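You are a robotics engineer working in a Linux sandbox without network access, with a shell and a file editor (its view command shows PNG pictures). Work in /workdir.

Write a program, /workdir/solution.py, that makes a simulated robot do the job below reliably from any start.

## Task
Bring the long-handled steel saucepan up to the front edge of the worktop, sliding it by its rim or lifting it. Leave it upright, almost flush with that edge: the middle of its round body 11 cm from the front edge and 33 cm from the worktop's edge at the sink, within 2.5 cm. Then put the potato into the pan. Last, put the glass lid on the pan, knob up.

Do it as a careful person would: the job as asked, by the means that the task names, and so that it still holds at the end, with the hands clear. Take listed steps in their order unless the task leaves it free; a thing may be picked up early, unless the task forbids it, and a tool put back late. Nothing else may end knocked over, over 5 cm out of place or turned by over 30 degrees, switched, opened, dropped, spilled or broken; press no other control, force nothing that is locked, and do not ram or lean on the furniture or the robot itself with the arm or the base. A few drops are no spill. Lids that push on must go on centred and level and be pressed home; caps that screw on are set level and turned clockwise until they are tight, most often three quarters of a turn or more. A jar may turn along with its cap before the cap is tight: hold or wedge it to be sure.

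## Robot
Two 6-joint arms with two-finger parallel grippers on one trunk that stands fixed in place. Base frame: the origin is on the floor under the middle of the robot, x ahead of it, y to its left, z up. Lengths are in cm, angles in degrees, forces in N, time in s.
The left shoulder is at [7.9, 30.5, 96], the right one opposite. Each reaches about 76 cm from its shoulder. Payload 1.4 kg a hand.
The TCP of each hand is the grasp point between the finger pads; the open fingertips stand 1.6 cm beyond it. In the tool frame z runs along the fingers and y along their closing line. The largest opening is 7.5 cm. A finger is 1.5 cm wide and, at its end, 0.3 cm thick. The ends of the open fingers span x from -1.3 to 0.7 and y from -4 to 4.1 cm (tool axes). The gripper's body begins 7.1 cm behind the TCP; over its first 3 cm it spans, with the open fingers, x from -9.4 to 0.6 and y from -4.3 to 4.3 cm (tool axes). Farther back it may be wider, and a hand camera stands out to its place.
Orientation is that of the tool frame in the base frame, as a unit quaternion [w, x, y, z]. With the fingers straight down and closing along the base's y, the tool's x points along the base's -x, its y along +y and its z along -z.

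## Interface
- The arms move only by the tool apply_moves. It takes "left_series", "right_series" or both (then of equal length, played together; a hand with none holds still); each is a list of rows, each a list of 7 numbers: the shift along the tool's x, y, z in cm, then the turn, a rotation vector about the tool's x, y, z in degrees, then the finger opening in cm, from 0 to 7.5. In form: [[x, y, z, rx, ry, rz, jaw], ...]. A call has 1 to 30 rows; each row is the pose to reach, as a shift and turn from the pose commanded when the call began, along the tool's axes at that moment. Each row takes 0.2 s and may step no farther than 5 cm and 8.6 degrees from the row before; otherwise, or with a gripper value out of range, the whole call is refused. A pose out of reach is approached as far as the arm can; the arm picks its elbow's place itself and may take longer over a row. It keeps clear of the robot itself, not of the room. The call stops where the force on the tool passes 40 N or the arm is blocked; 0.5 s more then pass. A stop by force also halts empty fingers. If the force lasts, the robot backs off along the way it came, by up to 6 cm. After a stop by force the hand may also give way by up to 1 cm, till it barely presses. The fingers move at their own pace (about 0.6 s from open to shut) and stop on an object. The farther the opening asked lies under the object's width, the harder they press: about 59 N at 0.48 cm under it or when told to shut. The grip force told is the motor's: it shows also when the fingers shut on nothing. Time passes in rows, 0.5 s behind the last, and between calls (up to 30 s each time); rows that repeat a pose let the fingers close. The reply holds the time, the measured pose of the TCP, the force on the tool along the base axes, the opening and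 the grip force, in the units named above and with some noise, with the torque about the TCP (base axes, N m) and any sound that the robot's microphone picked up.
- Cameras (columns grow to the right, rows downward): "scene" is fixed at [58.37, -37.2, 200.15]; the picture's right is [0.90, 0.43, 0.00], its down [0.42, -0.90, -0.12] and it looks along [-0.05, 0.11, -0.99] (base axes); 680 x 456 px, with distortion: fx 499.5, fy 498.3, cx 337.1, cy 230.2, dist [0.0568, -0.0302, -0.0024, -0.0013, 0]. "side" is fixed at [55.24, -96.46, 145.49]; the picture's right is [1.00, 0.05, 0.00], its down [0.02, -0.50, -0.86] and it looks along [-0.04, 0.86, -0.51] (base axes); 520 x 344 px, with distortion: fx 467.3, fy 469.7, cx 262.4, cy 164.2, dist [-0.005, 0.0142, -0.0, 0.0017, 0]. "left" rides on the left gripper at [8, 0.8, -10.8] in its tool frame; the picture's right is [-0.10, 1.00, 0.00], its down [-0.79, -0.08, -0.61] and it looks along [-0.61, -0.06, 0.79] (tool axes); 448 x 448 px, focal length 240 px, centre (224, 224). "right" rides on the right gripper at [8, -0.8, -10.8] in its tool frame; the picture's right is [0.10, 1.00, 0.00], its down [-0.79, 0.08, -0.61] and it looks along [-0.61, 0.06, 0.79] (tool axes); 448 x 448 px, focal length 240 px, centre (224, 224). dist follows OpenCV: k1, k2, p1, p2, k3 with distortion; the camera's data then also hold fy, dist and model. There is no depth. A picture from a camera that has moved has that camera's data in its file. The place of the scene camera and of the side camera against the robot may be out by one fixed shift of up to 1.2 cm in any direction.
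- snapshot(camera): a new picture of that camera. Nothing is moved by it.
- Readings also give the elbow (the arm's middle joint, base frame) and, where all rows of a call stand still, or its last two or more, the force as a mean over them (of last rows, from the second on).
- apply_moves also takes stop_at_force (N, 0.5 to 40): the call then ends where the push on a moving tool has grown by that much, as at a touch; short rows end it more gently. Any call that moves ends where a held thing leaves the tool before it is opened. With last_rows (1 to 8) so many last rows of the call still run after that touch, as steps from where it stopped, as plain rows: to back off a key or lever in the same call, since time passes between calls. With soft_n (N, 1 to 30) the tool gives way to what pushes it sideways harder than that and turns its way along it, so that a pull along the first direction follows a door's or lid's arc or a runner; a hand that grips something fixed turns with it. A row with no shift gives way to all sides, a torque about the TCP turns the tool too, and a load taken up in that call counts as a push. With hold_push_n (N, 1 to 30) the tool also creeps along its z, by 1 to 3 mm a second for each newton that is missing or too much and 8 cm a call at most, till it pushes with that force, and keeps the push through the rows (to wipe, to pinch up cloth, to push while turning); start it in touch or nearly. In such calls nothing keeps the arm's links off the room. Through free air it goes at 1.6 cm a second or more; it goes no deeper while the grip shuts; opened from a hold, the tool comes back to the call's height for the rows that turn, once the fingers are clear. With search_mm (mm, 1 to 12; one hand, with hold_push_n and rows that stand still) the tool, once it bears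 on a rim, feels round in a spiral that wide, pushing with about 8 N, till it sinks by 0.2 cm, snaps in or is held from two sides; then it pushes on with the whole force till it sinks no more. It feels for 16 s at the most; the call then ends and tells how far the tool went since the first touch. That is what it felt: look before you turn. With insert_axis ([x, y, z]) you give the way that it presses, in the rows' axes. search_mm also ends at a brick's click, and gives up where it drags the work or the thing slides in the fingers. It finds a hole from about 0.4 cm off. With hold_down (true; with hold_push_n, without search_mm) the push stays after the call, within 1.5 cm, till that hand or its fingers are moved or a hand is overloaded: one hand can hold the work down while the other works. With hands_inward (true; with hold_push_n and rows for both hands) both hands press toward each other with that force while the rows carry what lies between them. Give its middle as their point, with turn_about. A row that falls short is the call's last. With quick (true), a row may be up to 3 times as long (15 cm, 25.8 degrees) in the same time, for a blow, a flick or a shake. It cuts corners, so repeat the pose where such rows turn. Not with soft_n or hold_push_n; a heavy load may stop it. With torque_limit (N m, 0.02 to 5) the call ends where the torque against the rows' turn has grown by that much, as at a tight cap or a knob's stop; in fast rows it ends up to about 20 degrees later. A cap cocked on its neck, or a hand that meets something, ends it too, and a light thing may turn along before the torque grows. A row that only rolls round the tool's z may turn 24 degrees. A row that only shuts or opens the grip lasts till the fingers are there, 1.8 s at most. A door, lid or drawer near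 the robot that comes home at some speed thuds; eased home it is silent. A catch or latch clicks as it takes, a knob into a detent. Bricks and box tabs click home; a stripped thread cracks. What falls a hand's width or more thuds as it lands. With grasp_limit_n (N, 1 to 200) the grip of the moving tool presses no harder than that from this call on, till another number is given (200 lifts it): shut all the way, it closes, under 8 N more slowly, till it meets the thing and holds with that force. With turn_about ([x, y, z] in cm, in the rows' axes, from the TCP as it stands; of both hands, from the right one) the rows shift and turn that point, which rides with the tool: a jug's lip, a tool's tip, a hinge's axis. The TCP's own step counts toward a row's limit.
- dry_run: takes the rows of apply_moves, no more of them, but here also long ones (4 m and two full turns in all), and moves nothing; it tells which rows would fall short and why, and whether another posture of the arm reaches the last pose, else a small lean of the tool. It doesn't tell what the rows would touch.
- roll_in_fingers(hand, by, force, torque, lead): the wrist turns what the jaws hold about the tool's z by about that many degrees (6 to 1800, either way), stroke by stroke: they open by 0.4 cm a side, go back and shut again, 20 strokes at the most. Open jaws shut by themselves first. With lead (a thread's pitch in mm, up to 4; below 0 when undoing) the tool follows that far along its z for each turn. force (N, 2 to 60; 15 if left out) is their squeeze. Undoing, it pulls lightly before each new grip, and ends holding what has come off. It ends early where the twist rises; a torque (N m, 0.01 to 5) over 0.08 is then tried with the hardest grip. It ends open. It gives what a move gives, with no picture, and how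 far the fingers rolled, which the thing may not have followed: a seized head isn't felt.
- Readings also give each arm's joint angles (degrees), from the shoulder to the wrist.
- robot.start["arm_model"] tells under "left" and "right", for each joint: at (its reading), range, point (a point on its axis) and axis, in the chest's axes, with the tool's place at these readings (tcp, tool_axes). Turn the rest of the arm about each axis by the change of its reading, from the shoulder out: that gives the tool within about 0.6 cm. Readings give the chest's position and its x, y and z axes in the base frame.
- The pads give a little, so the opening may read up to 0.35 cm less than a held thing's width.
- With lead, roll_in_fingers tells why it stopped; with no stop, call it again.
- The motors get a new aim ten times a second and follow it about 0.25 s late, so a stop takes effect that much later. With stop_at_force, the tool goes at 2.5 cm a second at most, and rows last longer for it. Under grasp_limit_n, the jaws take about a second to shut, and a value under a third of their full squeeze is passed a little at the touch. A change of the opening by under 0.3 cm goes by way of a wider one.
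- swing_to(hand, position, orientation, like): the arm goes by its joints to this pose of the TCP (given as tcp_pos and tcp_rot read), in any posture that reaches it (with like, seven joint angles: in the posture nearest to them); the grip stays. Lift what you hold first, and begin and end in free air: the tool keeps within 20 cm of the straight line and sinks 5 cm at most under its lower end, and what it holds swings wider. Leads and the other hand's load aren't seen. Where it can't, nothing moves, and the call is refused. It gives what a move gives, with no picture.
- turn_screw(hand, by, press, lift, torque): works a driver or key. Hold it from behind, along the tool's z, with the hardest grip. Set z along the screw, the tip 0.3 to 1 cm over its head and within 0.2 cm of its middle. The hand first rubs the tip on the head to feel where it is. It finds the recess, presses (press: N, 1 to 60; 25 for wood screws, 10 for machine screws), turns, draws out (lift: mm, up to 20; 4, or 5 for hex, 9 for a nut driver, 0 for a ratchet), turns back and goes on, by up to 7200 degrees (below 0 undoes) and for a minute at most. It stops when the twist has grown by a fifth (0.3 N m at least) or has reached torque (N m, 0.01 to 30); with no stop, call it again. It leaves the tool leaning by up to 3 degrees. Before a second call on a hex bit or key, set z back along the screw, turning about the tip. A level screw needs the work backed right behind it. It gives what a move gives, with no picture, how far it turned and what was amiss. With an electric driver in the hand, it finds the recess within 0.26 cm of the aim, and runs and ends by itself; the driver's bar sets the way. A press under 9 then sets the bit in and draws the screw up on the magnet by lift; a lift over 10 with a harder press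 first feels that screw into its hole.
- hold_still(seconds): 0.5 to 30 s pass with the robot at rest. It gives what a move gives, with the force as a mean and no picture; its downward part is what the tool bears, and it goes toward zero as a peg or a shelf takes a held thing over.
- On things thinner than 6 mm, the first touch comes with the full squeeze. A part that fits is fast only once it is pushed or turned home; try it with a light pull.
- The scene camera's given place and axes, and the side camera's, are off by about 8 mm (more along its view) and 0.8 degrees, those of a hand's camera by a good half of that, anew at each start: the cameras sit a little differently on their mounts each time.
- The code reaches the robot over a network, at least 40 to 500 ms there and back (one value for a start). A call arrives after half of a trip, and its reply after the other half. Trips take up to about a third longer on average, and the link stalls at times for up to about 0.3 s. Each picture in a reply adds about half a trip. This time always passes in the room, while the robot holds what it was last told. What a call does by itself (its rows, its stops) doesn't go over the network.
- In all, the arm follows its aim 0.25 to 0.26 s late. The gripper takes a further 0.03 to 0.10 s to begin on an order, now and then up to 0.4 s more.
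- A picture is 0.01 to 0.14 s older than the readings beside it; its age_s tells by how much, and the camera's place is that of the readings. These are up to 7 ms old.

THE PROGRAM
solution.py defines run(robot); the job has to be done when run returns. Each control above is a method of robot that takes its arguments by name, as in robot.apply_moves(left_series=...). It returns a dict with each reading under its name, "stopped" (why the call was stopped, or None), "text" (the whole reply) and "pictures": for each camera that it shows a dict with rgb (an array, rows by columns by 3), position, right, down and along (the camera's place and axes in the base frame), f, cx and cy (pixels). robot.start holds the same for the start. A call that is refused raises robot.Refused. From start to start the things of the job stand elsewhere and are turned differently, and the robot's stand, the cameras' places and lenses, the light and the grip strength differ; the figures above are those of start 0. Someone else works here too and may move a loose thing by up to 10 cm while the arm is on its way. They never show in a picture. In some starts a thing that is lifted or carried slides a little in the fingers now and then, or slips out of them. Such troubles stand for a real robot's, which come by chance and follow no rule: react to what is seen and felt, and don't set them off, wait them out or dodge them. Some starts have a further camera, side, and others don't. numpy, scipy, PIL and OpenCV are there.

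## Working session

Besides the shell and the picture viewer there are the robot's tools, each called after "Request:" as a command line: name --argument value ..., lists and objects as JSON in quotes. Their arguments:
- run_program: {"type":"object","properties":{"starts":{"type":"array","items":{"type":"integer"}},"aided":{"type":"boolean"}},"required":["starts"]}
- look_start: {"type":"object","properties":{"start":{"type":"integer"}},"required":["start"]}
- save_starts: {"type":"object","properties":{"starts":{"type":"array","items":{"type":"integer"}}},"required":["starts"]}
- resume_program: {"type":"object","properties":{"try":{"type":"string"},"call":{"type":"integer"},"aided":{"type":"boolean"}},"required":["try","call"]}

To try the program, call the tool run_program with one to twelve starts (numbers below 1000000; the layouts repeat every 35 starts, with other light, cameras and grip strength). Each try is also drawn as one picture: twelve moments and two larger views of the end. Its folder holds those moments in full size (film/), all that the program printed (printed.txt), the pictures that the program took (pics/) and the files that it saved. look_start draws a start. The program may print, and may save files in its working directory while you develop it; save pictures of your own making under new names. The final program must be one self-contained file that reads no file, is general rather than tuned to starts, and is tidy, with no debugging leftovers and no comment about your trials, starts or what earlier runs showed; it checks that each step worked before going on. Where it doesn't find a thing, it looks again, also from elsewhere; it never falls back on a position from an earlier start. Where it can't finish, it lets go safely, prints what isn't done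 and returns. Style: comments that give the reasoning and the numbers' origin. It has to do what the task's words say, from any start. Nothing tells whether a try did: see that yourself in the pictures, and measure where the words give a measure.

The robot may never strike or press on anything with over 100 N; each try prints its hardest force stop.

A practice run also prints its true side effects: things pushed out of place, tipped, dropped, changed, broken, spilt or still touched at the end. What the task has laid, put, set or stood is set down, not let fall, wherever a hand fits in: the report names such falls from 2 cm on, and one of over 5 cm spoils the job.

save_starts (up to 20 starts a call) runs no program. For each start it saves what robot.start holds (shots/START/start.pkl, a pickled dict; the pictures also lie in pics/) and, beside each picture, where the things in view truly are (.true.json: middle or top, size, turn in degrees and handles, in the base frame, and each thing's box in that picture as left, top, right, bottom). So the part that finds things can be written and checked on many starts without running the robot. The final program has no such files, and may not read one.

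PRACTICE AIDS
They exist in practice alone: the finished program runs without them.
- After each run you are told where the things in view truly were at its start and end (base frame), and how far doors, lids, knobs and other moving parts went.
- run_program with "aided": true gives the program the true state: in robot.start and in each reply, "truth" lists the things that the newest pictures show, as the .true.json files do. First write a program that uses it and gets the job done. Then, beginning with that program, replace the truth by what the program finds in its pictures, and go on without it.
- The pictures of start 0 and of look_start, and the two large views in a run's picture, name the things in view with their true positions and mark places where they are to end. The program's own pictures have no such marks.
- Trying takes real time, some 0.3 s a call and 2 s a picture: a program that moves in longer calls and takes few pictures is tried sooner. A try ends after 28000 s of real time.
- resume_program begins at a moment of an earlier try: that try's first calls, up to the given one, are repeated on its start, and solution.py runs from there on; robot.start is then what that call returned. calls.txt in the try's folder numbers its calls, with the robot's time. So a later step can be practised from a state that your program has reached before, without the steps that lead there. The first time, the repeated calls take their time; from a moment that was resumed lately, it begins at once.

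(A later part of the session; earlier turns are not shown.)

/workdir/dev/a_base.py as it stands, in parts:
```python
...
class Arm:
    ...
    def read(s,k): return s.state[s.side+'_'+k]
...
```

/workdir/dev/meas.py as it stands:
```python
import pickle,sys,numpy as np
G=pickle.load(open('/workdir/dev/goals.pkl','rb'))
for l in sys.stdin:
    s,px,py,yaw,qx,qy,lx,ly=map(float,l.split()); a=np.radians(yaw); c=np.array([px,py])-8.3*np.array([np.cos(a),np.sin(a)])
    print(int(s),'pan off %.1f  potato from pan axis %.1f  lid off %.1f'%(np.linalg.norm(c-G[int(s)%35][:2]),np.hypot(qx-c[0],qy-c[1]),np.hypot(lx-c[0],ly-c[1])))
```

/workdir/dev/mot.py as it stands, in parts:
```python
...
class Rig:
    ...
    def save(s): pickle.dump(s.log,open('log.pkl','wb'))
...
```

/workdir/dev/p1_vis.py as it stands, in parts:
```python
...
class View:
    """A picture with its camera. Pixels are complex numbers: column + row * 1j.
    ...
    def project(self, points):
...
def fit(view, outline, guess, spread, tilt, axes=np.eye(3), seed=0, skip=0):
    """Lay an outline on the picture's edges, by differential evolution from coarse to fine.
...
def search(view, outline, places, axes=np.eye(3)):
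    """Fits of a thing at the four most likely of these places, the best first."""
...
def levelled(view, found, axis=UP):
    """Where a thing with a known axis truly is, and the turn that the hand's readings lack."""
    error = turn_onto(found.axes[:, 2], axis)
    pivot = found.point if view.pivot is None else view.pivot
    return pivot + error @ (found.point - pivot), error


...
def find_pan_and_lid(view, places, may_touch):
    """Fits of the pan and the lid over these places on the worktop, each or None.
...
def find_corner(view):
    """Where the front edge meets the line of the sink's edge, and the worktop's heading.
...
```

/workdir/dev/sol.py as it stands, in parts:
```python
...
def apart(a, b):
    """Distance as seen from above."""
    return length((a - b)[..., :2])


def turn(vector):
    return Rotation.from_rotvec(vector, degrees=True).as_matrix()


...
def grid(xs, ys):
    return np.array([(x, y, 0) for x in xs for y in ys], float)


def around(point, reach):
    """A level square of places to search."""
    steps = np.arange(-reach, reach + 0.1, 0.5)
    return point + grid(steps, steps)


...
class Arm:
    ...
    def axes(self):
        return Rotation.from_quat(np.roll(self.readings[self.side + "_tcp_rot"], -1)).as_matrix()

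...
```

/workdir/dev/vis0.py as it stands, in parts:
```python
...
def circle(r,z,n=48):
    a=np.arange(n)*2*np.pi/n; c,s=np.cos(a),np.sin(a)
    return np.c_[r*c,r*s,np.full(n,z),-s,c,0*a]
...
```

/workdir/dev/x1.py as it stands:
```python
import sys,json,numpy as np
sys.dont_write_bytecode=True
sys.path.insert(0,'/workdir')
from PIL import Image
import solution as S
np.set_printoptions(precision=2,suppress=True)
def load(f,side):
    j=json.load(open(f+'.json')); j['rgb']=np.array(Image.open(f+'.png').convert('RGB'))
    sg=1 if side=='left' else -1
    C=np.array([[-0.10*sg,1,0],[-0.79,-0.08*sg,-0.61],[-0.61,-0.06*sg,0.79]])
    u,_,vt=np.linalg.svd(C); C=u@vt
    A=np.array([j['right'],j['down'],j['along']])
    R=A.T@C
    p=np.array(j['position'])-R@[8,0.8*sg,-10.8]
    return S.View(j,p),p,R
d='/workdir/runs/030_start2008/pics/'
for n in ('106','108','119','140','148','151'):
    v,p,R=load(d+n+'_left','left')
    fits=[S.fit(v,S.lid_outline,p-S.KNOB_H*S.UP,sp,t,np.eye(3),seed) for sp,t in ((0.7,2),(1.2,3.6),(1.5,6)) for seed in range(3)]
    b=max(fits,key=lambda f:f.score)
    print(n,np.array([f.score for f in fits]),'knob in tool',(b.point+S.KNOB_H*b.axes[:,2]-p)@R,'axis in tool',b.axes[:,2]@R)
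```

```bash
cd /workdir; python3 dev/meas.py <<E
2012 48.7 -11.3 -58 44.6 -4.0 44.3 -4.3
2013 56.3 -19.6 -34 49.8 -15.0 49.5 -15.1
2014 51.5 -4.2 -29 44.7 0.2 44.3 -0.2
2015 49.7 -5.6 -44 43.5 -0.1 43.8 0.1
2016 53.9 -1.0 -46 48.8 5.5 48.1 5.0
2017 51.1 -19.7 -36 43.7 -15.5 44.5 -14.8
2018 49.1 -26.2 -59 44.3 -19.2 45.0 -19.1
2019 47.3 -18.6 -30 40.5 -14.4 40.2 -14.4
2020 51.0 -20.0 -40 44.6 -14.5 44.7 -14.7
2021 50.4 -19.2 -42 44.5 -14.1 44.3 -13.5
2022 45.2 7.9 -51 41.8 14.1 39.9 14.4
2023 48.4 -6.8 -60 44.5 0.6 44.3 0.3
E
python3 - <<'E'
import glob
from PIL import Image, ImageDraw
rows=[]
for s in (2016,2017,2019,2021,2014):
    fs=sorted(f for f in glob.glob(f'/workdir/runs/031_start{s}/pics/*.png') if '/000_' not in f)
    print(s,[f.split('/')[-1][:-4] for f in fs])
    sc=[i for i,f in enumerate(fs) if 'scene' in f]
    a,b=(sc[-3],sc[-2]) if s!=2014 else (sc[1],sc[2])
    rows.append([fs[a],fs[max(b-2,a+1)],fs[b-1],fs[b]])
W=Image.new('RGB',(1300,260*len(rows)))
for r,row in enumerate(rows):
    x=0
    for f in row:
        im=Image.open(f).convert('RGB'); im=im.resize((390 if 'scene' in f else 260,260)); ImageDraw.Draw(im).text((3,3),f.split('/')[-3][-4:]+' '+f.split('/')[-1],fill='red'); W.paste(im,(x,260*r)); x+=im.width
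W.save('/workdir/dev/o.png')
E
```

```text
2012 pan off 0.8  potato from pan axis 0.4  lid off 0.0
2013 pan off 0.4  potato from pan axis 0.4  lid off 0.2
2014 pan off 0.3  potato from pan axis 0.6  lid off 0.1
2015 pan off 0.3  potato from pan axis 0.4  lid off 0.1
2016 pan off 0.9  potato from pan axis 0.9  lid off 0.0
2017 pan off 0.4  potato from pan axis 1.0  lid off 0.1
2018 pan off 1.2  potato from pan axis 0.5  lid off 0.2
2019 pan off 1.2  potato from pan axis 0.4  lid off 0.1
2020 pan off 0.7  potato from pan axis 0.2  lid off 0.1
2021 pan off 1.4  potato from pan axis 0.5  lid off 0.2
2022 pan off 1.2  potato from pan axis 1.8  lid off 0.1
2023 pan off 0.5  potato from pan axis 0.3  lid off 0.1
2016 ['009_scene', '013_left', '017_left', '022_scene', '026_right', '031_right', '048_scene', '052_right', '055_right', '061_right', '072_right', '084_scene', '089_left', '092_left', '095_left', '097_left', '111_left', '114_left', '117_left', '129_left', '132_scene']
2017 ['009_scene', '013_left', '017_left', '022_scene', '027_right', '032_right', '047_scene', '051_right', '057_right', '061_right', '070_right', '081_scene', '086_right', '090_right', '092_right', '104_right', '107_right', '119_right', '122_scene']
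2019 ['006_scene', '010_right', '015_right', '028_scene', '032_right', '037_right', '042_right', '051_right', '063_scene', '068_right', '072_right', '077_scene', '081_right', '083_right', '086_right', '098_right', '104_right', '114_right', '118_scene']
2021 ['009_scene', '013_right', '017_right', '032_scene', '038_right', '044_right', '047_right', '055_right', '067_scene', '072_right', '077_right', '082_scene', '086_right', '088_right', '091_right', '093_right', '106_right', '110_right', '124_right', '127_scene']
2014 ['009_scene', '013_right', '018_right', '032_scene', '036_right', '042_right', '046_scene', '050_right', '054_right', '067_scene', '071_right', '073_right', '078_right', '087_right', '099_scene', '103_left', '107_left', '109_left', '117_left', '121_left', '130_left', '133_scene']
```

View /workdir/dev/o.png

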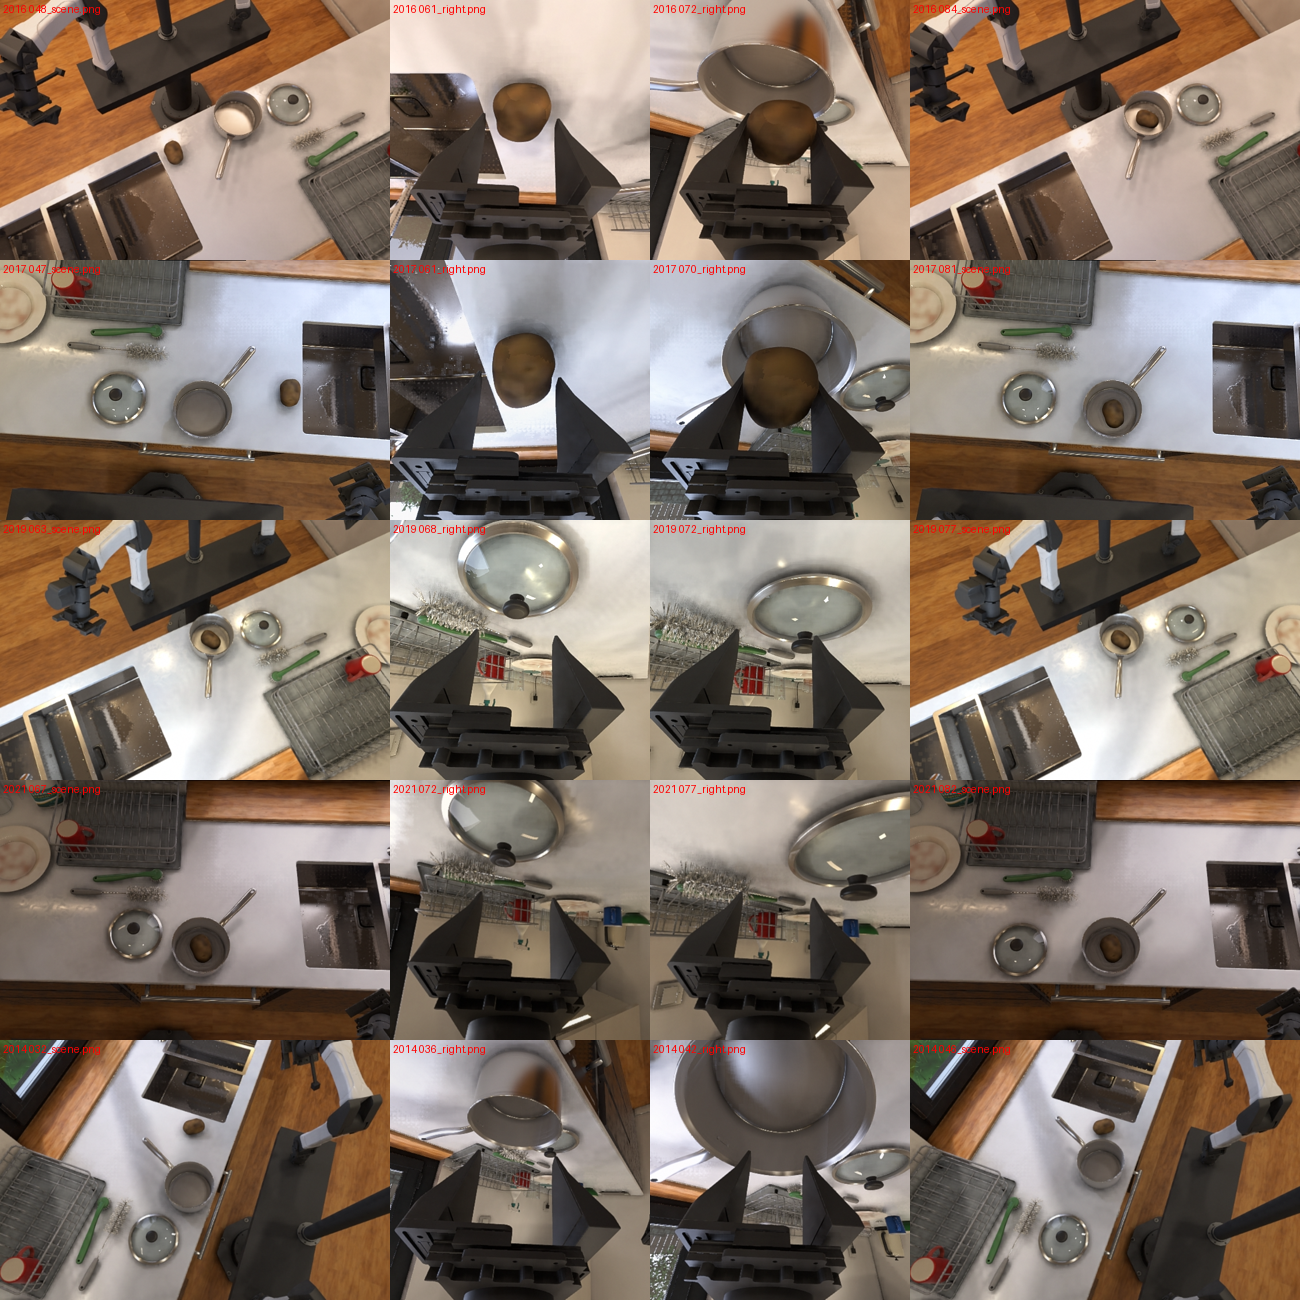

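```bash
cd /workdir; python3 - <<'E'
from PIL import Image, ImageDraw
W=Image.new('RGB',(1300,520))
for r,s in enumerate((2016,2017)):
    x=0
    for n in ('009_scene','013_left','017_left','022_scene'):
        im=Image.open(f'/workdir/runs/031_start{s}/pics/{n}.png').convert('RGB'); im=im.resize((390 if 'scene' in n else 260,260)); ImageDraw.Draw(im).text((3,3),f'{s} {n}',fill='red'); W.paste(im,(x,260*r)); x+=im.width
W.save('/workdir/dev/o.png')
E
cp solution.py dev/bak3/solution_run031.py
```

```text
(no output)
```

View /workdir/dev/o.png

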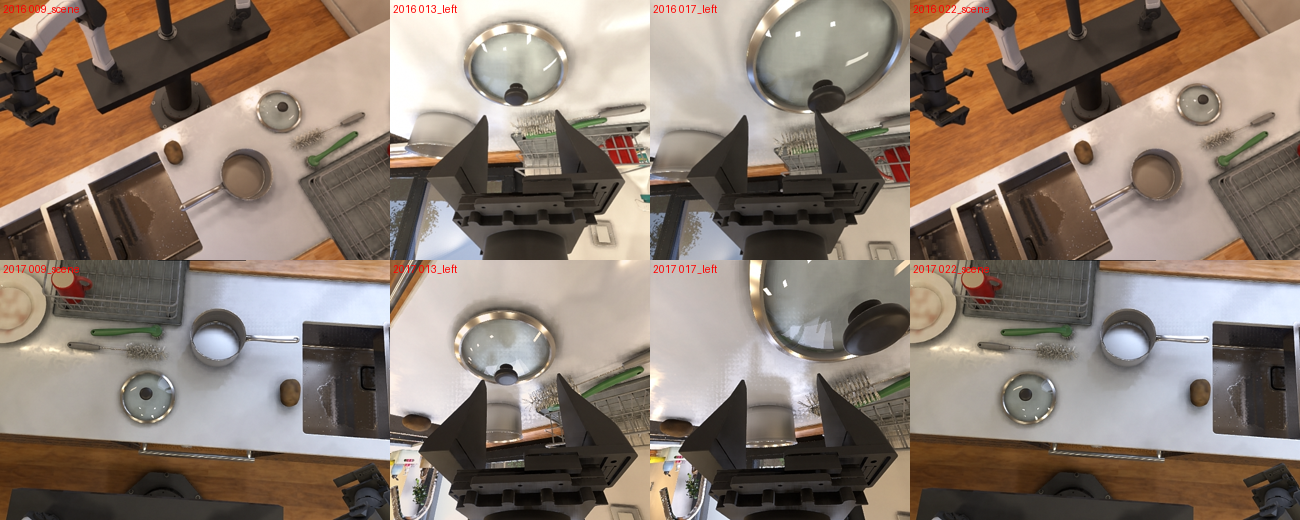

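Request:
run_program --starts '[2024,2025,2026,2027,2028,2029,2030,2031,2032,2033,2034,2035]' --aided false

```text
start 2024: the program ran to its end; ended at 176 s after 106 calls; force stops 0; side effects: none; picture: runs/032_start2024/film.png
truly, at the start (base frame, cm): saucepan middle [65.9, -14.4, 94.9], turned -90.0 degrees; long worktop top [47.0, 42.0, 90.0], turned -90.0 degrees; potato middle [49.3, -24.7, 92.6], turned -84.0 degrees; saucepan lid middle [50.0, 23.0, 92.9], turned -90.0 degrees; dishwasher start button middle [35.4, -23.6, 79.1], slid to -0.0 (shut 0.0, open 0.2); bottle brush middle [63.5, 30.0, 93.2], turned -92.0 degrees; cutlery drawer middle [53.2, 60.5, 72.7], slid to 0.0 (shut 0.0, open 46.0); dish brush middle [70.5, 27.0, 92.0], turned -86.0 degrees
truly, at the end (base frame, cm): saucepan middle [49.7, -4.9, 94.9], turned -41.0 degrees; long worktop top [47.0, 42.0, 90.0], turned -90.0 degrees; potato middle [44.7, 1.1, 93.1], turned 41.0 degrees; saucepan lid middle [43.3, 0.5, 101.5], turned -120.0 degrees
truly, parts that move: dishwasher start button slides from 0 (shut) to 2 (open) mm: -0 at the start, -0 to -0 on the way, -0 at the end; cutlery drawer slides from 0 (shut) to 460 (open) mm: 0 at the start, 0 to 0 on the way, 0 at the end; dishwasher program dial turns from 0 (shut) to 240 (open) degrees: 0 at the start, 0 to 0 on the way, 0 at the end; dishwasher power button slides from 0 (shut) to 2 (open) mm: -0 at the start, -0 to -0 on the way, -0 at the end
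Done: the pan stands at the front edge, with the potato in it and the lid on.

start 2025: the program ran to its end; ended at 135 s after 92 calls; force stops 0; side effects: none; picture: runs/032_start2025/film.png
truly, at the start (base frame, cm): saucepan middle [70.7, -26.0, 94.9], turned -90.0 degrees; long worktop top [47.0, 32.0, 90.0], turned -90.0 degrees; potato middle [43.2, -34.1, 92.6], turned 88.0 degrees; saucepan lid middle [48.8, 11.9, 92.9], turned -6.0 degrees; dishwasher start button middle [35.4, -33.5, 79.1], slid to -0.0 (shut 0.0, open 0.2); cutlery drawer middle [53.2, 50.5, 72.7], slid to 0.0 (shut 0.0, open 46.0); bottle brush middle [63.5, 20.0, 93.2], turned -92.0 degrees
truly, at the end (base frame, cm): saucepan middle [49.1, -16.2, 94.9], turned -45.0 degrees; long worktop top [47.0, 32.0, 90.0], turned -90.0 degrees; potato middle [43.3, -9.9, 93.1], turned -148.0 degrees; saucepan lid middle [43.4, -10.2, 101.5], turned -8.0 degrees
truly, parts that move: dishwasher start button slides from 0 (shut) to 2 (open) mm: -0 at the start, -0 to -0 on the way, -0 at the end; cutlery drawer slides from 0 (shut) to 460 (open) mm: 0 at the start, 0 to 0 on the way, 0 at the end; dishwasher program dial turns from 0 (shut) to 240 (open) degrees: 0 at the start, 0 to 0 on the way, 0 at the end
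Done: the pan stands at the front edge, with the potato in it and the lid on.

start 2026: the program ran to its end; ended at 478 s after 226 calls; force stops 0; side effects: none; picture: runs/032_start2026/film.png
truly, at the start (base frame, cm): saucepan middle [62.2, -7.7, 94.9], turned -90.0 degrees; long worktop top [42.0, 47.0, 90.0], turned -90.0 degrees; potato middle [35.3, -24.6, 92.6], turned 149.0 degrees; saucepan lid middle [43.4, 29.5, 92.9], turned -179.0 degrees; colander tray middle [55.5, -65.5, 85.2], turned -90.0 degrees; bottle brush middle [58.5, 35.0, 93.2], turned -92.0 degrees; waste cover middle [62.2, -64.2, 67.6], turned -90.0 degrees; dishwasher power button middle [30.4, 15.0, 79.1], slid to -0.0 (shut 0.0, open 0.2); dishwasher program dial middle [29.5, 9.3, 79.7], turned to 0.0 degrees (shut 0.0, open 240.0); cutlery drawer middle [48.2, 65.5, 72.7], slid to 0.0 (shut 0.0, open 46.0)
truly, at the end (base frame, cm): saucepan middle [42.8, -2.6, 94.9], turned -60.0 degrees; long worktop top [42.0, 47.0, 90.0], turned -90.0 degrees; potato middle [38.0, 4.4, 93.1], turned -127.0 degrees; saucepan lid middle [38.5, 4.5, 101.5], turned 146.0 degrees; colander tray middle [55.5, -65.5, 85.2], turned -90.0 degrees; bottle brush middle [58.5, 35.0, 93.2], turned -92.0 degrees
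truly, parts that move: dishwasher power button slides from 0 (shut) to 2 (open) mm: -0 at the start, -0 to -0 on the way, -0 at the end; dishwasher program dial turns from 0 (shut) to 240 (open) degrees: 0 at the start, 0 to 0 on the way, 0 at the end; cutlery drawer slides from 0 (shut) to 460 (open) mm: 0 at the start, 0 to 0 on the way, 0 at the end; tap spout turns from 0 (shut) to 50 (open) degrees: 0 at the start, 0 to 0 on the way, 0 at the end; dishwasher start button slides from 0 (shut) to 2 (open) mm: -0 at the start, -0 to -0 on the way, -0 at the end
Looking again: the lid is not where it was
Looking again: the lid is not where it was
Looking again: the lid is not where it was
Looking again: the lid is not where it was
Looking again: the lid is not where it was
Looking again: the lid is not where it was
Looking again: the lid is not where it was
Looking again: the lid is not where it was
Looking again: the lid is not where it was
Looking again: the lid is not where it was
Looking again: the lid is not where it was
Looking again: the lid is not where it was
Not done: the lid is not on the pan

start 2027: the program ran to its end; ended at 183 s after 94 calls; force stops 0; side effects: none; picture: runs/032_start2027/film.png
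truly, at the start (base frame, cm): saucepan middle [64.7, -30.7, 94.9], turned -90.0 degrees; long worktop top [52.0, 32.0, 90.0], turned -90.0 degrees; potato middle [46.0, -34.3, 92.6], turned 37.0 degrees; saucepan lid middle [53.7, 5.1, 92.9], turned 87.0 degrees; dishwasher start button middle [40.4, -33.5, 79.1], slid to -0.0 (shut 0.0, open 0.2); dishwasher program dial middle [39.5, -5.7, 79.7], turned to 0.0 degrees (shut 0.0, open 240.0); cutlery drawer middle [58.2, 50.5, 72.7], slid to 0.0 (shut 0.0, open 46.0); bottle brush middle [68.5, 20.0, 93.2], turned -92.0 degrees
truly, at the end (base frame, cm): saucepan middle [53.6, -16.8, 94.9], turned -58.0 degrees; long worktop top [52.0, 32.0, 90.0], turned -90.0 degrees; potato middle [49.6, -9.8, 93.1], turned 28.0 degrees; saucepan lid middle [49.1, -9.8, 101.5], turned 64.0 degrees
truly, parts that move: dishwasher start button slides from 0 (shut) to 2 (open) mm: -0 at the start, -0 to -0 on the way, -0 at the end; dishwasher program dial turns from 0 (shut) to 240 (open) degrees: 0 at the start, 0 to 0 on the way, 0 at the end; cutlery drawer slides from 0 (shut) to 460 (open) mm: 0 at the start, 0 to 0 on the way, 0 at the end
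Looking again: the lid has been moved
Done: the pan stands at the front edge, with the potato in it and the lid on.

start 2028: the program ran to its end; ended at 159 s after 88 calls; force stops 0; side effects: none; picture: runs/032_start2028/film.png
truly, at the start (base frame, cm): saucepan middle [68.7, -21.2, 94.9], turned -90.0 degrees; potato middle [49.5, -33.0, 92.6], turned -17.0 degrees; saucepan lid middle [54.1, 15.2, 92.9], turned -90.0 degrees; dishwasher start button middle [40.4, -28.5, 79.1], slid to -0.0 (shut 0.0, open 0.2); dishwasher power button middle [40.4, 5.1, 79.1], slid to -0.0 (shut 0.0, open 0.2); dishwasher program dial middle [39.5, -0.7, 79.7], turned to 0.0 degrees (shut 0.0, open 240.0); bottle brush middle [68.5, 25.0, 93.2], turned -92.0 degrees; cutlery drawer middle [58.2, 55.5, 72.7], slid to 0.0 (shut 0.0, open 46.0)
truly, at the end (base frame, cm): saucepan middle [54.8, -9.3, 94.9], turned -41.0 degrees; potato middle [48.9, -3.5, 93.1], turned 42.0 degrees; saucepan lid middle [48.6, -3.9, 101.5], turned -111.0 degrees; dishwasher start button middle [40.4, -28.5, 79.1], slid to -0.0 (shut 0.0, open 0.2)
truly, parts that move: dishwasher start button slides from 0 (shut) to 2 (open) mm: -0 at the start, -0 to -0 on the way, -0 at the end; dishwasher power button slides from 0 (shut) to 2 (open) mm: -0 at the start, -0 to -0 on the way, -0 at the end; dishwasher program dial turns from 0 (shut) to 240 (open) degrees: 0 at the start, 0 to 0 on the way, 0 at the end; cutlery drawer slides from 0 (shut) to 460 (open) mm: 0 at the start, 0 to 0 on the way, 0 at the end
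Done: the pan stands at the front edge, with the potato in it and the lid on.

start 2029: the program ran to its end; ended at 193 s after 110 calls; force stops 0; side effects: none; picture: runs/032_start2029/film.png
truly, at the start (base frame, cm): saucepan middle [68.3, -20.5, 94.9], turned -90.0 degrees; long worktop top [47.0, 42.0, 90.0], turned -90.0 degrees; potato middle [44.8, -28.3, 92.6], turned 27.0 degrees; saucepan lid middle [48.2, 15.9, 92.9], turned -94.0 degrees; dishwasher start button middle [35.4, -23.6, 79.1], slid to -0.0 (shut 0.0, open 0.2); dishwasher power button middle [35.4, 10.0, 79.1], slid to -0.0 (shut 0.0, open 0.2); bottle brush middle [63.5, 30.0, 93.2], turned -92.0 degrees; cutlery drawer middle [53.2, 60.5, 72.7], slid to 0.0 (shut 0.0, open 46.0); dish brush middle [70.5, 27.0, 92.0], turned -86.0 degrees
truly, at the end (base frame, cm): saucepan middle [48.7, -6.4, 94.9], turned -47.0 degrees; long worktop top [47.0, 42.0, 90.0], turned -90.0 degrees; potato middle [43.0, -0.3, 93.1], turned 45.0 degrees; saucepan lid middle [43.1, -0.3, 101.5], turned -112.0 degrees
truly, parts that move: dishwasher start button slides from 0 (shut) to 2 (open) mm: -0 at the start, -0 to -0 on the way, -0 at the end; dishwasher power button slides from 0 (shut) to 2 (open) mm: -0 at the start, -0 to -0 on the way, -0 at the end; cutlery drawer slides from 0 (shut) to 460 (open) mm: 0 at the start, 0 to 0 on the way, 0 at the end; dishwasher program dial turns from 0 (shut) to 240 (open) degrees: 0 at the start, 0 to 0 on the way, 0 at the end
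Done: the pan stands at the front edge, with the potato in it and the lid on.

start 2030: the program ran to its end; ended at 145 s after 89 calls; force stops 0; side effects: none; picture: runs/032_start2030/film.png
truly, at the start (base frame, cm): saucepan middle [72.0, -34.1, 94.9], turned -90.0 degrees; long worktop top [47.0, 22.0, 90.0], turned -90.0 degrees; potato middle [45.2, -45.6, 92.6], turned -173.0 degrees; saucepan lid middle [50.0, 3.0, 92.9], turned -90.0 degrees; dishwasher start button middle [35.4, -43.5, 79.1], slid to -0.0 (shut 0.0, open 0.2); dishwasher program dial middle [34.5, -15.7, 79.7], turned to 0.0 degrees (shut 0.0, open 240.0); cutlery drawer middle [53.2, 40.5, 72.7], slid to 0.0 (shut 0.0, open 46.0); bottle brush middle [63.5, 10.0, 93.2], turned -92.0 degrees
truly, at the end (base frame, cm): saucepan middle [50.7, -25.4, 94.9], turned -43.0 degrees; long worktop top [47.0, 22.0, 90.0], turned -90.0 degrees; potato middle [44.9, -19.7, 93.1], turned -161.0 degrees; saucepan lid middle [44.6, -19.9, 101.5], turned -117.0 degrees
truly, parts that move: dishwasher start button slides from 0 (shut) to 2 (open) mm: -0 at the start, -0 to -0 on the way, -0 at the end; dishwasher program dial turns from 0 (shut) to 240 (open) degrees: 0 at the start, 0 to 0 on the way, 0 at the end; cutlery drawer slides from 0 (shut) to 460 (open) mm: 0 at the start, 0 to 0 on the way, 0 at the end
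Done: the pan stands at the front edge, with the potato in it and the lid on.

start 2031: the program ran to its end; ended at 167 s after 89 calls; force stops 0; side effects: none; picture: runs/032_start2031/film.png
truly, at the start (base frame, cm): saucepan middle [65.5, -24.2, 94.9], turned -90.0 degrees; long worktop top [47.0, 32.0, 90.0], turned -90.0 degrees; potato middle [49.9, -34.0, 92.6], turned 178.0 degrees; saucepan lid middle [50.0, 13.0, 92.9], turned -90.0 degrees; dishwasher start button middle [35.4, -33.5, 79.1], slid to -0.0 (shut 0.0, open 0.2); cutlery drawer middle [53.2, 50.5, 72.7], slid to 0.0 (shut 0.0, open 46.0); bottle brush middle [63.5, 20.0, 93.2], turned -92.0 degrees
truly, at the end (base frame, cm): saucepan middle [51.9, -13.6, 94.9], turned -28.0 degrees; long worktop top [47.0, 32.0, 90.0], turned -90.0 degrees; potato middle [44.5, -9.9, 93.1], turned -146.0 degrees; saucepan lid middle [44.5, -9.9, 101.5], turned -113.0 degrees
truly, parts that move: dishwasher start button slides from 0 (shut) to 2 (open) mm: -0 at the start, -0 to -0 on the way, -0 at the end; cutlery drawer slides from 0 (shut) to 460 (open) mm: 0 at the start, 0 to 0 on the way, 0 at the end; dishwasher program dial turns from 0 (shut) to 240 (open) degrees: 0 at the start, 0 to 0 on the way, 0 at the end
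Done: the pan stands at the front edge, with the potato in it and the lid on.

start 2032: the program ran to its end; ended at 145 s after 85 calls; force stops 0; side effects: none; picture: runs/032_start2032/film.png
truly, at the start (base frame, cm): saucepan middle [64.9, -2.2, 94.9], turned -90.0 degrees; long worktop top [42.0, 57.0, 90.0], turned -90.0 degrees; potato middle [42.6, -9.5, 92.6], turned -14.0 degrees; saucepan lid middle [43.5, 34.5, 92.9], turned -96.0 degrees; colander tray middle [55.5, -55.5, 85.2], turned -90.0 degrees; dishwasher power button middle [30.4, 25.0, 79.1], slid to -0.0 (shut 0.0, open 0.2); dishwasher program dial middle [29.5, 19.3, 79.7], turned to 0.0 degrees (shut 0.0, open 240.0); bottle brush middle [58.5, 45.0, 93.2], turned -92.0 degrees; waste cover middle [62.2, -54.2, 67.6], turned -90.0 degrees; dish brush middle [65.5, 42.0, 92.0], turned -86.0 degrees
truly, at the end (base frame, cm): saucepan middle [43.6, 7.7, 94.9], turned -46.0 degrees; long worktop top [42.0, 57.0, 90.0], turned -90.0 degrees; potato middle [37.8, 13.5, 93.1], turned -23.0 degrees; saucepan lid middle [37.8, 13.8, 101.6], turned -127.0 degrees; bottle brush middle [58.5, 45.0, 93.2], turned -92.0 degrees; colander tray middle [55.5, -55.5, 85.2], turned -90.0 degrees
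truly, parts that move: dishwasher power button slides from 0 (shut) to 2 (open) mm: -0 at the start, -0 to -0 on the way, -0 at the end; dishwasher program dial turns from 0 (shut) to 240 (open) degrees: 0 at the start, 0 to 0 on the way, 0 at the end; tap spout turns from 0 (shut) to 50 (open) degrees: 0 at the start, 0 to 0 on the way, 0 at the end; dishwasher start button slides from 0 (shut) to 2 (open) mm: -0 at the start, -0 to -0 on the way, -0 at the end
Done: the pan stands at the front edge, with the potato in it and the lid on.

start 2033: the program ran to its end; ended at 330 s after 182 calls; force stops 0; side effects: none; picture: runs/032_start2033/film.png
truly, at the start (base frame, cm): saucepan middle [71.5, -26.6, 94.9], turned -90.0 degrees; long worktop top [52.0, 32.0, 90.0], turned -90.0 degrees; potato middle [47.0, -38.9, 92.6], turned 122.0 degrees; saucepan lid middle [53.7, 21.6, 92.9], turned -86.0 degrees; dishwasher start button middle [40.4, -33.5, 79.1], slid to -0.0 (shut 0.0, open 0.2); dishwasher program dial middle [39.5, -5.7, 79.7], turned to 0.0 degrees (shut 0.0, open 240.0); dishwasher power button middle [40.4, 0.0, 79.1], slid to -0.0 (shut 0.0, open 0.2); cutlery drawer middle [58.2, 50.5, 72.7], slid to 0.0 (shut 0.0, open 46.0); bottle brush middle [68.5, 20.0, 93.2], turned -92.0 degrees
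truly, at the end (base frame, cm): saucepan middle [53.3, -16.8, 94.9], turned -59.0 degrees; long worktop top [52.0, 32.0, 90.0], turned -90.0 degrees; potato middle [48.7, -9.8, 93.1], turned -151.0 degrees; saucepan lid middle [53.7, 21.6, 92.9], turned -86.0 degrees
truly, parts that move: dishwasher start button slides from 0 (shut) to 2 (open) mm: -0 at the start, -0 to -0 on the way, -0 at the end; dishwasher program dial turns from 0 (shut) to 240 (open) degrees: 0 at the start, 0 to 0 on the way, 0 at the end; dishwasher power button slides from 0 (shut) to 2 (open) mm: -0 at the start, -0 to -0 on the way, -0 at the end; cutlery drawer slides from 0 (shut) to 460 (open) mm: 0 at the start, 0 to 0 on the way, 0 at the end
Looking again: the lid is not where it was
Looking again: the lid is not where it was
Looking again: the lid is not where it was
Looking again: the lid is not where it was
Looking again: the lid is not where it was
Looking again: the lid is not where it was
Looking again: the lid is not where it was
Looking again: the lid is not where it was
Looking again: the lid is not where it was
Looking again: the lid is not where it was
Looking again: the lid is not where it was
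Looking again: the lid is not where it was
Looking again: the lid is not where it was
Not done: the lid is not on the pan

start 2034: the program ran to its end; ended at 164 s after 105 calls; force stops 0; side effects: none; picture: runs/032_start2034/film.png
truly, at the start (base frame, cm): saucepan middle [67.5, -11.0, 94.9], turned -90.0 degrees; long worktop top [47.0, 42.0, 90.0], turned -90.0 degrees; potato middle [51.5, -27.4, 92.6], turned 60.0 degrees; saucepan lid middle [50.0, 23.0, 92.9], turned -90.0 degrees; dishwasher start button middle [35.4, -23.6, 79.1], slid to -0.0 (shut 0.0, open 0.2); dishwasher program dial middle [34.5, 4.3, 79.7], turned to 0.0 degrees (shut 0.0, open 240.0); bottle brush middle [63.5, 30.0, 93.2], turned -92.0 degrees; cutlery drawer middle [53.2, 60.5, 72.7], slid to 0.0 (shut 0.0, open 46.0); dish brush middle [70.5, 27.0, 92.0], turned -86.0 degrees
truly, at the end (base frame, cm): saucepan middle [50.1, -5.8, 94.9], turned -36.0 degrees; long worktop top [47.0, 42.0, 90.0], turned -90.0 degrees; potato middle [43.4, -1.2, 93.1], turned 45.0 degrees; saucepan lid middle [43.4, -1.1, 101.6], turned -122.0 degrees
truly, parts that move: dishwasher start button slides from 0 (shut) to 2 (open) mm: -0 at the start, -0 to -0 on the way, -0 at the end; dishwasher program dial turns from 0 (shut) to 240 (open) degrees: 0 at the start, 0 to 0 on the way, 0 at the end; cutlery drawer slides from 0 (shut) to 460 (open) mm: 0 at the start, 0 to 0 on the way, 0 at the end
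Done: the pan stands at the front edge, with the potato in it and the lid on.

start 2035: the program ran to its end; ended at 139 s after 76 calls; force stops 0; side effects: none; picture: runs/032_start2035/film.png
truly, at the start (base frame, cm): saucepan middle [68.1, -18.5, 94.9], turned -90.0 degrees; long worktop top [47.0, 42.0, 90.0], turned -90.0 degrees; potato middle [40.5, -27.1, 92.6], turned -18.0 degrees; saucepan lid middle [48.3, 28.2, 92.9], turned -100.0 degrees; dishwasher start button middle [35.4, -23.6, 79.1], slid to -0.0 (shut 0.0, open 0.2); dishwasher power button middle [35.4, 10.0, 79.1], slid to -0.0 (shut 0.0, open 0.2); bottle brush middle [63.5, 30.0, 93.2], turned -92.0 degrees; cutlery drawer middle [53.2, 60.5, 72.7], slid to 0.0 (shut 0.0, open 46.0); dish brush middle [70.5, 27.0, 92.0], turned -86.0 degrees
truly, at the end (base frame, cm): saucepan middle [48.3, -6.0, 94.9], turned -56.0 degrees; long worktop top [47.0, 42.0, 90.0], turned -90.0 degrees; potato middle [43.6, 0.8, 93.1], turned 48.0 degrees; saucepan lid middle [43.8, 0.9, 101.6], turned -133.0 degrees
truly, parts that move: dishwasher start button slides from 0 (shut) to 2 (open) mm: -0 at the start, -0 to -0 on the way, -0 at the end; dishwasher power button slides from 0 (shut) to 2 (open) mm: -0 at the start, -0 to -0 on the way, -0 at the end; cutlery drawer slides from 0 (shut) to 460 (open) mm: 0 at the start, 0 to 0 on the way, 0 at the end; dishwasher program dial turns from 0 (shut) to 240 (open) degrees: 0 at the start, 0 to 0 on the way, 0 at the end
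Done: the pan stands at the front edge, with the potato in it and the lid on.
```

```bash
cd /workdir; python3 - <<'E'
import glob
from PIL import Image, ImageDraw
for s in (2026,2033):
    fs=sorted(f for f in glob.glob(f'/workdir/runs/032_start{s}/pics/*.png') if '/000_' not in f)
    print(s,[f.split('/')[-1][:-4] for f in fs])
E
```

```text
2026 ['007_scene', '011_right', '016_right', '030_scene', '034_right', '039_right', '044_right', '054_right', '066_scene', '070_left', '073_left', '076_left', '085_left', '087_left', '098_left', '100_scene', '101_scene', '104_left', '109_right', '113_scene', '114_scene', '117_left', '123_left', '127_scene', '128_scene', '131_left', '137_right', '141_scene', '142_scene', '145_left', '151_right', '154_scene', '155_scene', '158_left', '163_right', '166_scene', '167_scene', '170_left', '176_right', '179_scene', '180_scene', '183_left', '188_right', '191_scene', '192_scene', '195_left', '201_right', '204_scene', '205_scene', '208_left', '213_left', '217_scene', '218_scene', '221_left', '225_left', '229_scene', '230_scene', '233_left', '238_left', '242_scene', '243_scene', '246_left', '251_right', '255_scene', '256_scene', '259_left']
2033 ['009_scene', '013_right', '017_right', '031_scene', '035_right', '038_right', '043_right', '054_right', '066_scene', '070_left', '072_left', '077_scene', '081_left', '083_left', '088_scene', '095_left', '098_left', '103_scene', '107_left', '110_left', '114_scene', '118_left', '121_left', '125_scene', '128_left', '130_left', '135_scene', '138_left', '141_left', '146_scene', '149_left', '151_left', '156_scene', '160_left', '163_left', '168_scene', '172_left', '175_left', '180_scene', '184_left', '186_left', '191_scene', '194_left', '197_left', '202_scene', '205_left', '207_left', '212_scene']
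```

View /workdir/runs/032_start2033/film.png

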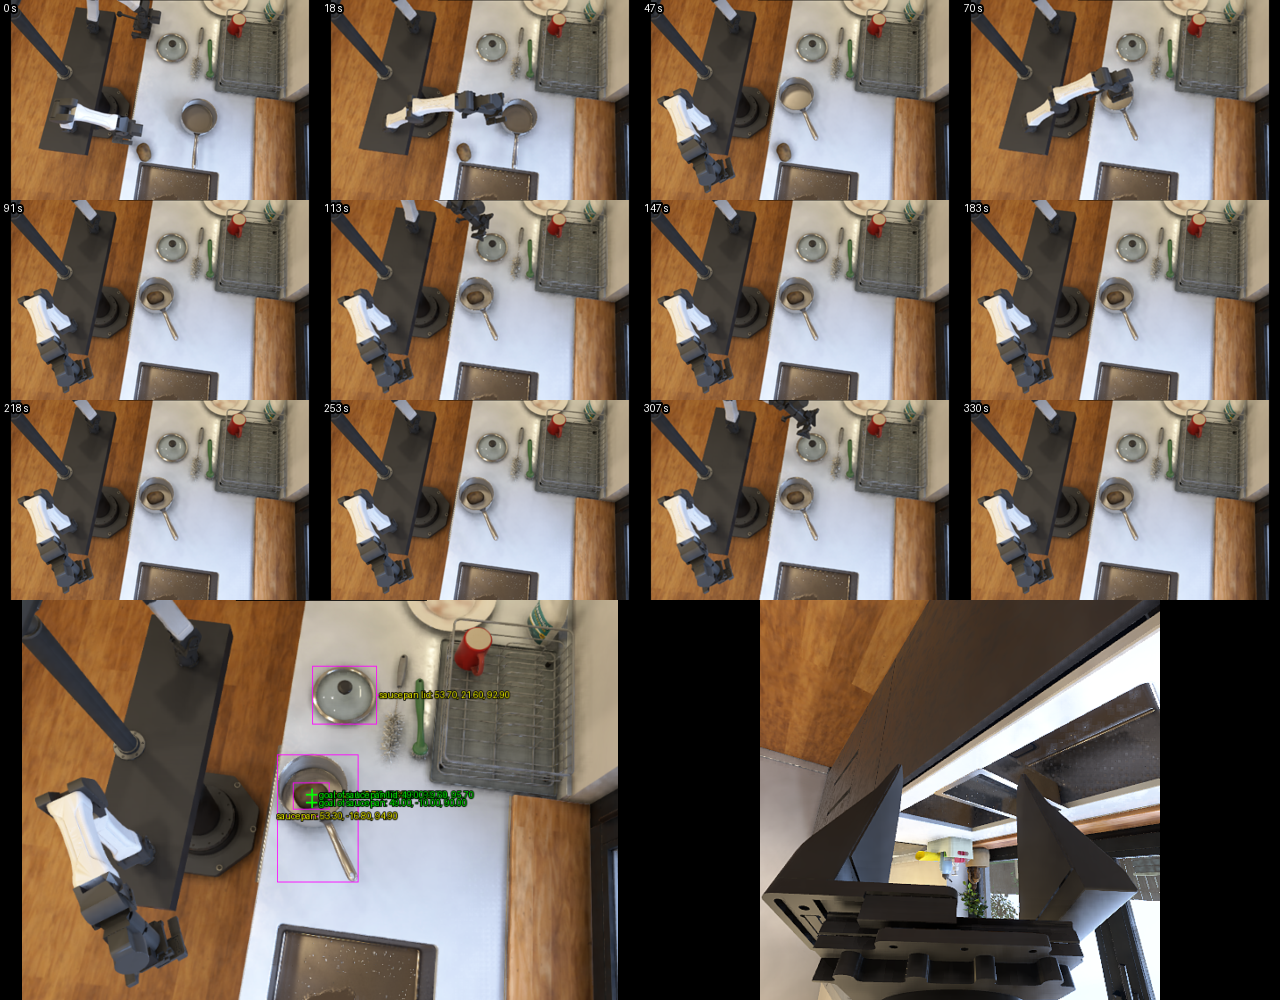

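View /workdir/runs/032_start2026/film.png

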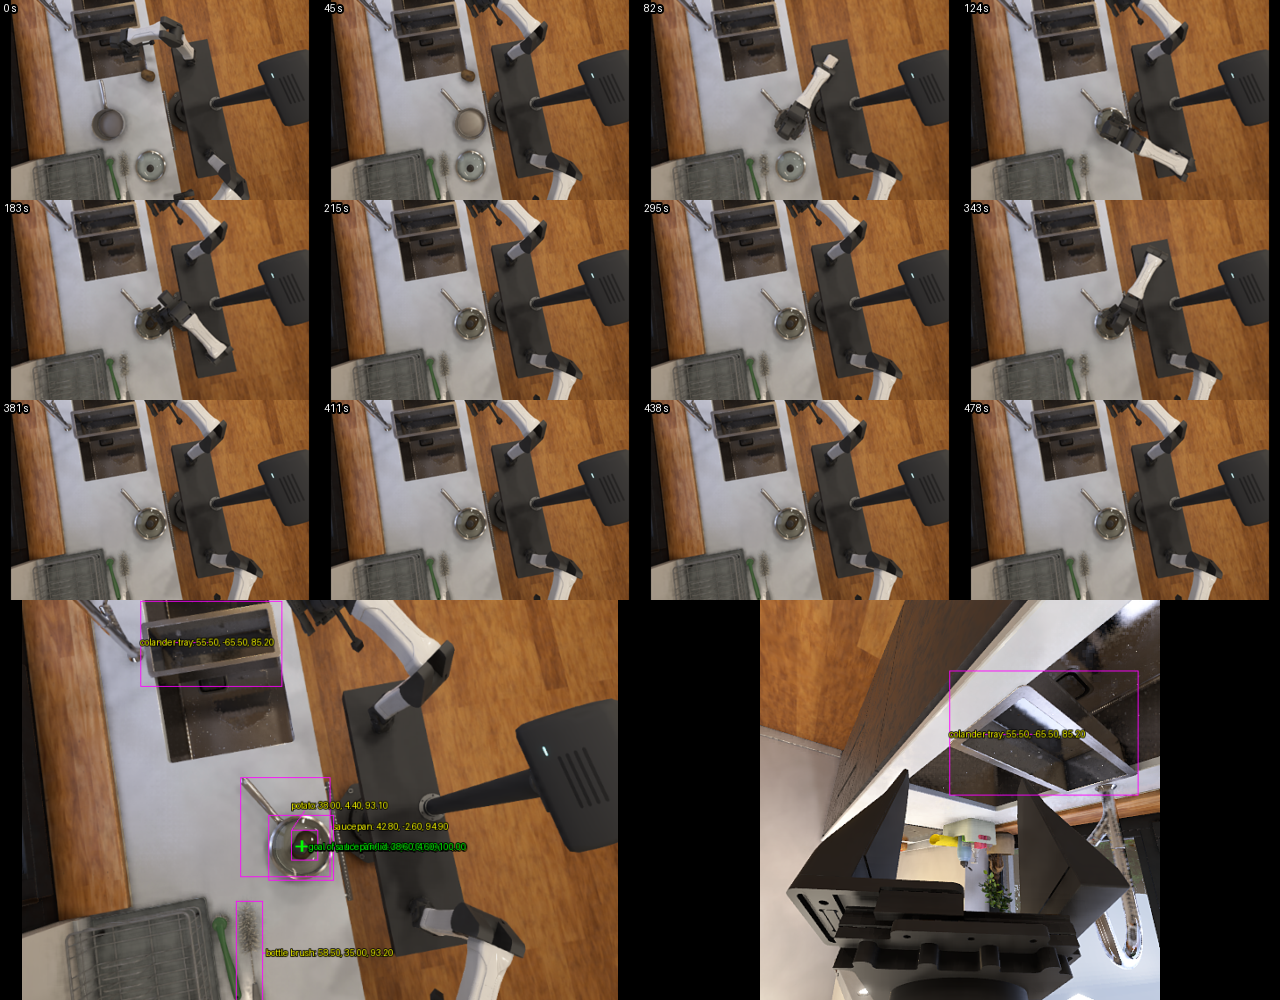

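```bash
cd /workdir; cat > dev/x5.py <<'E'
exec(open('/workdir/dev/x1.py').read().split("d='/workdir")[0])
import cv2
def scene(f):
    j=json.load(open(f+'.json')); j['rgb']=np.array(Image.open(f+'.png').convert('RGB')); return S.View(j)
def draw(v,items):
    im=v.rgb.astype(np.uint8).copy()
    for outline,f,c in items:
        M=outline((v.eye-f.point)@f.axes)
        for a in v.project(M[:,:3]@f.axes.T+f.point): cv2.circle(im,(int(round(a.real)),int(round(a.imag))),1,c,-1)
    return im
E
cat > dev/x6.py <<'E'
exec(open('/workdir/dev/x5.py').read())
ims=[]
d='/workdir/runs/032_start2033/pics/'
for n in ('070','072','081','083','098'):
    v,p,R=load(d+n+'_left','left')
    ff=S.fit(v,S.finger_outline,p,0.4,0.3,R); v.eye-=ff.point-p
    g=np.array([53.7,21.6,90])
    fits=[S.fit(v,S.lid_outline,g,sp,t,np.eye(3),seed,skip) for sp,t in ((1.2,3.6),(2,6)) for skip in (0,1) for seed in range(3)]
    b=max(fits,key=lambda f:f.score)
    print(n,'fingers %.2f'%ff.score,(ff.point-p)@R,np.array([f.score for f in fits]),'tcp',p,'foot',b.point,'knob',b.point+S.KNOB_H*b.axes[:,2],'axis',b.axes[:,2],'lev',S.levelled(v,b)[0])
    ims.append(draw(v,[(S.lid_outline,b,(255,0,0))]))
ims=ims[:3]
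d='/workdir/runs/032_start2026/pics/'
for n in ('100','101','113','114'):
    v=scene(d+n+'_scene'); c,h=S.find_corner(v)
    places=c+S.grid(np.arange(2,52,0.8),np.arange(0,80,0.8))@S.turn(S.UP*h).T
    pans=S.search(v,S.pan_outline,places+9.4*S.UP); lids=S.search(v,S.lid_outline,places)
    on=S.search(v,S.lid_outline,S.around(pans[0].point-S.SEAT_DEPTH*S.UP,7))
    print(n,'pan %.2f'%pans[0].score,pans[0].point,'lid flat %.2f'%lids[0].score,lids[0].point,'lid on %.2f'%on[0].score,on[0].point)
for n in ('098_left','104_left','109_right'):
    v,p,R=load(d+n,n[4:]); ff=S.fit(v,S.finger_outline,p,0.4,0.3,R); v.eye-=ff.point-p
    pl=places[S.apart(places,v.eye)<42]
    pan,lid=S.find_pan_and_lid(v,pl,True)
    print(n,pan and (pan.point,pan.score),lid and (lid.point,lid.score,lid.axes[:,2]))
    ims.append(draw(v,[(o,f,c) for o,f,c in ((S.pan_outline,pan,(0,255,0)),(S.lid_outline,lid,(255,0,0))) if f]))
Image.fromarray(np.vstack([np.hstack(ims[:3]),np.hstack(ims[3:])])).save('/workdir/dev/o.png')
E
python3 dev/x6.py
```

```text
070 fingers 0.68 [-0.09 -0.19 -0.05] [0.55 0.55 0.56 0.56 0.55 0.55 0.57 0.57 0.57 0.57 0.57 0.57] tcp [ 48.22  23.41 103.69] foot [54.64 20.51 92.52] knob [54.14 20.9  97.68] axis [-0.1   0.07  0.99] lev [53.52 21.37 91.77]
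072 fingers 0.57 [-0.06 -0.17 -0.15] [0.57 0.57 0.57 0.57 0.57 0.57 0.59 0.59 0.59 0.59 0.59 0.59] tcp [51.7  21.74 98.01] foot [53.83 20.55 92.28] knob [53.36 21.01 97.44] axis [-0.09  0.09  0.99] lev [53.3  21.07 92.03]
081 fingers 0.72 [-0.09 -0.19 -0.05] [0.56 0.56 0.56 0.56 0.56 0.56 0.57 0.57 0.57 0.57 0.57 0.57] tcp [ 48.15  22.94 103.48] foot [54.56 20.53 92.49] knob [54.08 20.92 97.65] axis [-0.09  0.08  0.99] lev [53.51 21.39 91.79]
083 fingers 0.61 [-0.13 -0.19  0.16] [0.56 0.56 0.56 0.56 0.56 0.56 0.57 0.57 0.57 0.57 0.57 0.57] tcp [51.41 21.55 97.84] foot [53.6  20.88 92.34] knob [53.13 21.32 97.5 ] axis [-0.09  0.09  0.99] lev [53.09 21.36 92.13]
098 fingers 0.67 [-0.11 -0.19  0.01] [0.54 0.54 0.54 0.54 0.54 0.54 0.55 0.55 0.55 0.55 0.55 0.55] tcp [51.55 21.76 97.55] foot [53.72 20.93 92.29] knob [53.24 21.38 97.45] axis [-0.09  0.09  0.99] lev [53.22 21.39 92.06]
100 pan 0.28 [39.21  5.36 99.4 ] lid flat 0.29 [39.3   5.29 90.  ] lid on 0.28 [38.89  4.93 98.65]
101 pan 0.26 [39.05  5.41 99.4 ] lid flat 0.29 [39.31  5.3  90.  ] lid on 0.28 [39.01  4.99 98.65]
113 pan 0.26 [39.05  5.41 99.4 ] lid flat 0.29 [39.3  5.3 90. ] lid on 0.28 [38.89  4.93 98.65]
114 pan 0.26 [39.05  5.41 99.4 ] lid flat 0.29 [39.31  5.3  90.  ] lid on 0.28 [39.    4.91 98.65]
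098_left (array([ 38.76,   4.27, 100.31]), np.float64(0.36757362021873863)) (array([39.  ,  4.07, 98.97]), np.float64(0.5300879651442374), array([-0.04,  0.  ,  1.  ]))
104_left (array([ 38.71,   4.32, 100.57]), np.float64(0.3716939991147577)) (array([39.02,  4.12, 99.25]), np.float64(0.4718832695337681), array([-0.02, -0.01,  1.  ]))
109_right (array([38.13,  4.83, 99.89]), np.float64(0.2955324021453069)) (array([38.36,  5.  , 98.6 ]), np.float64(0.4238934622251142), array([ 0.  , -0.01,  1.  ]))
```

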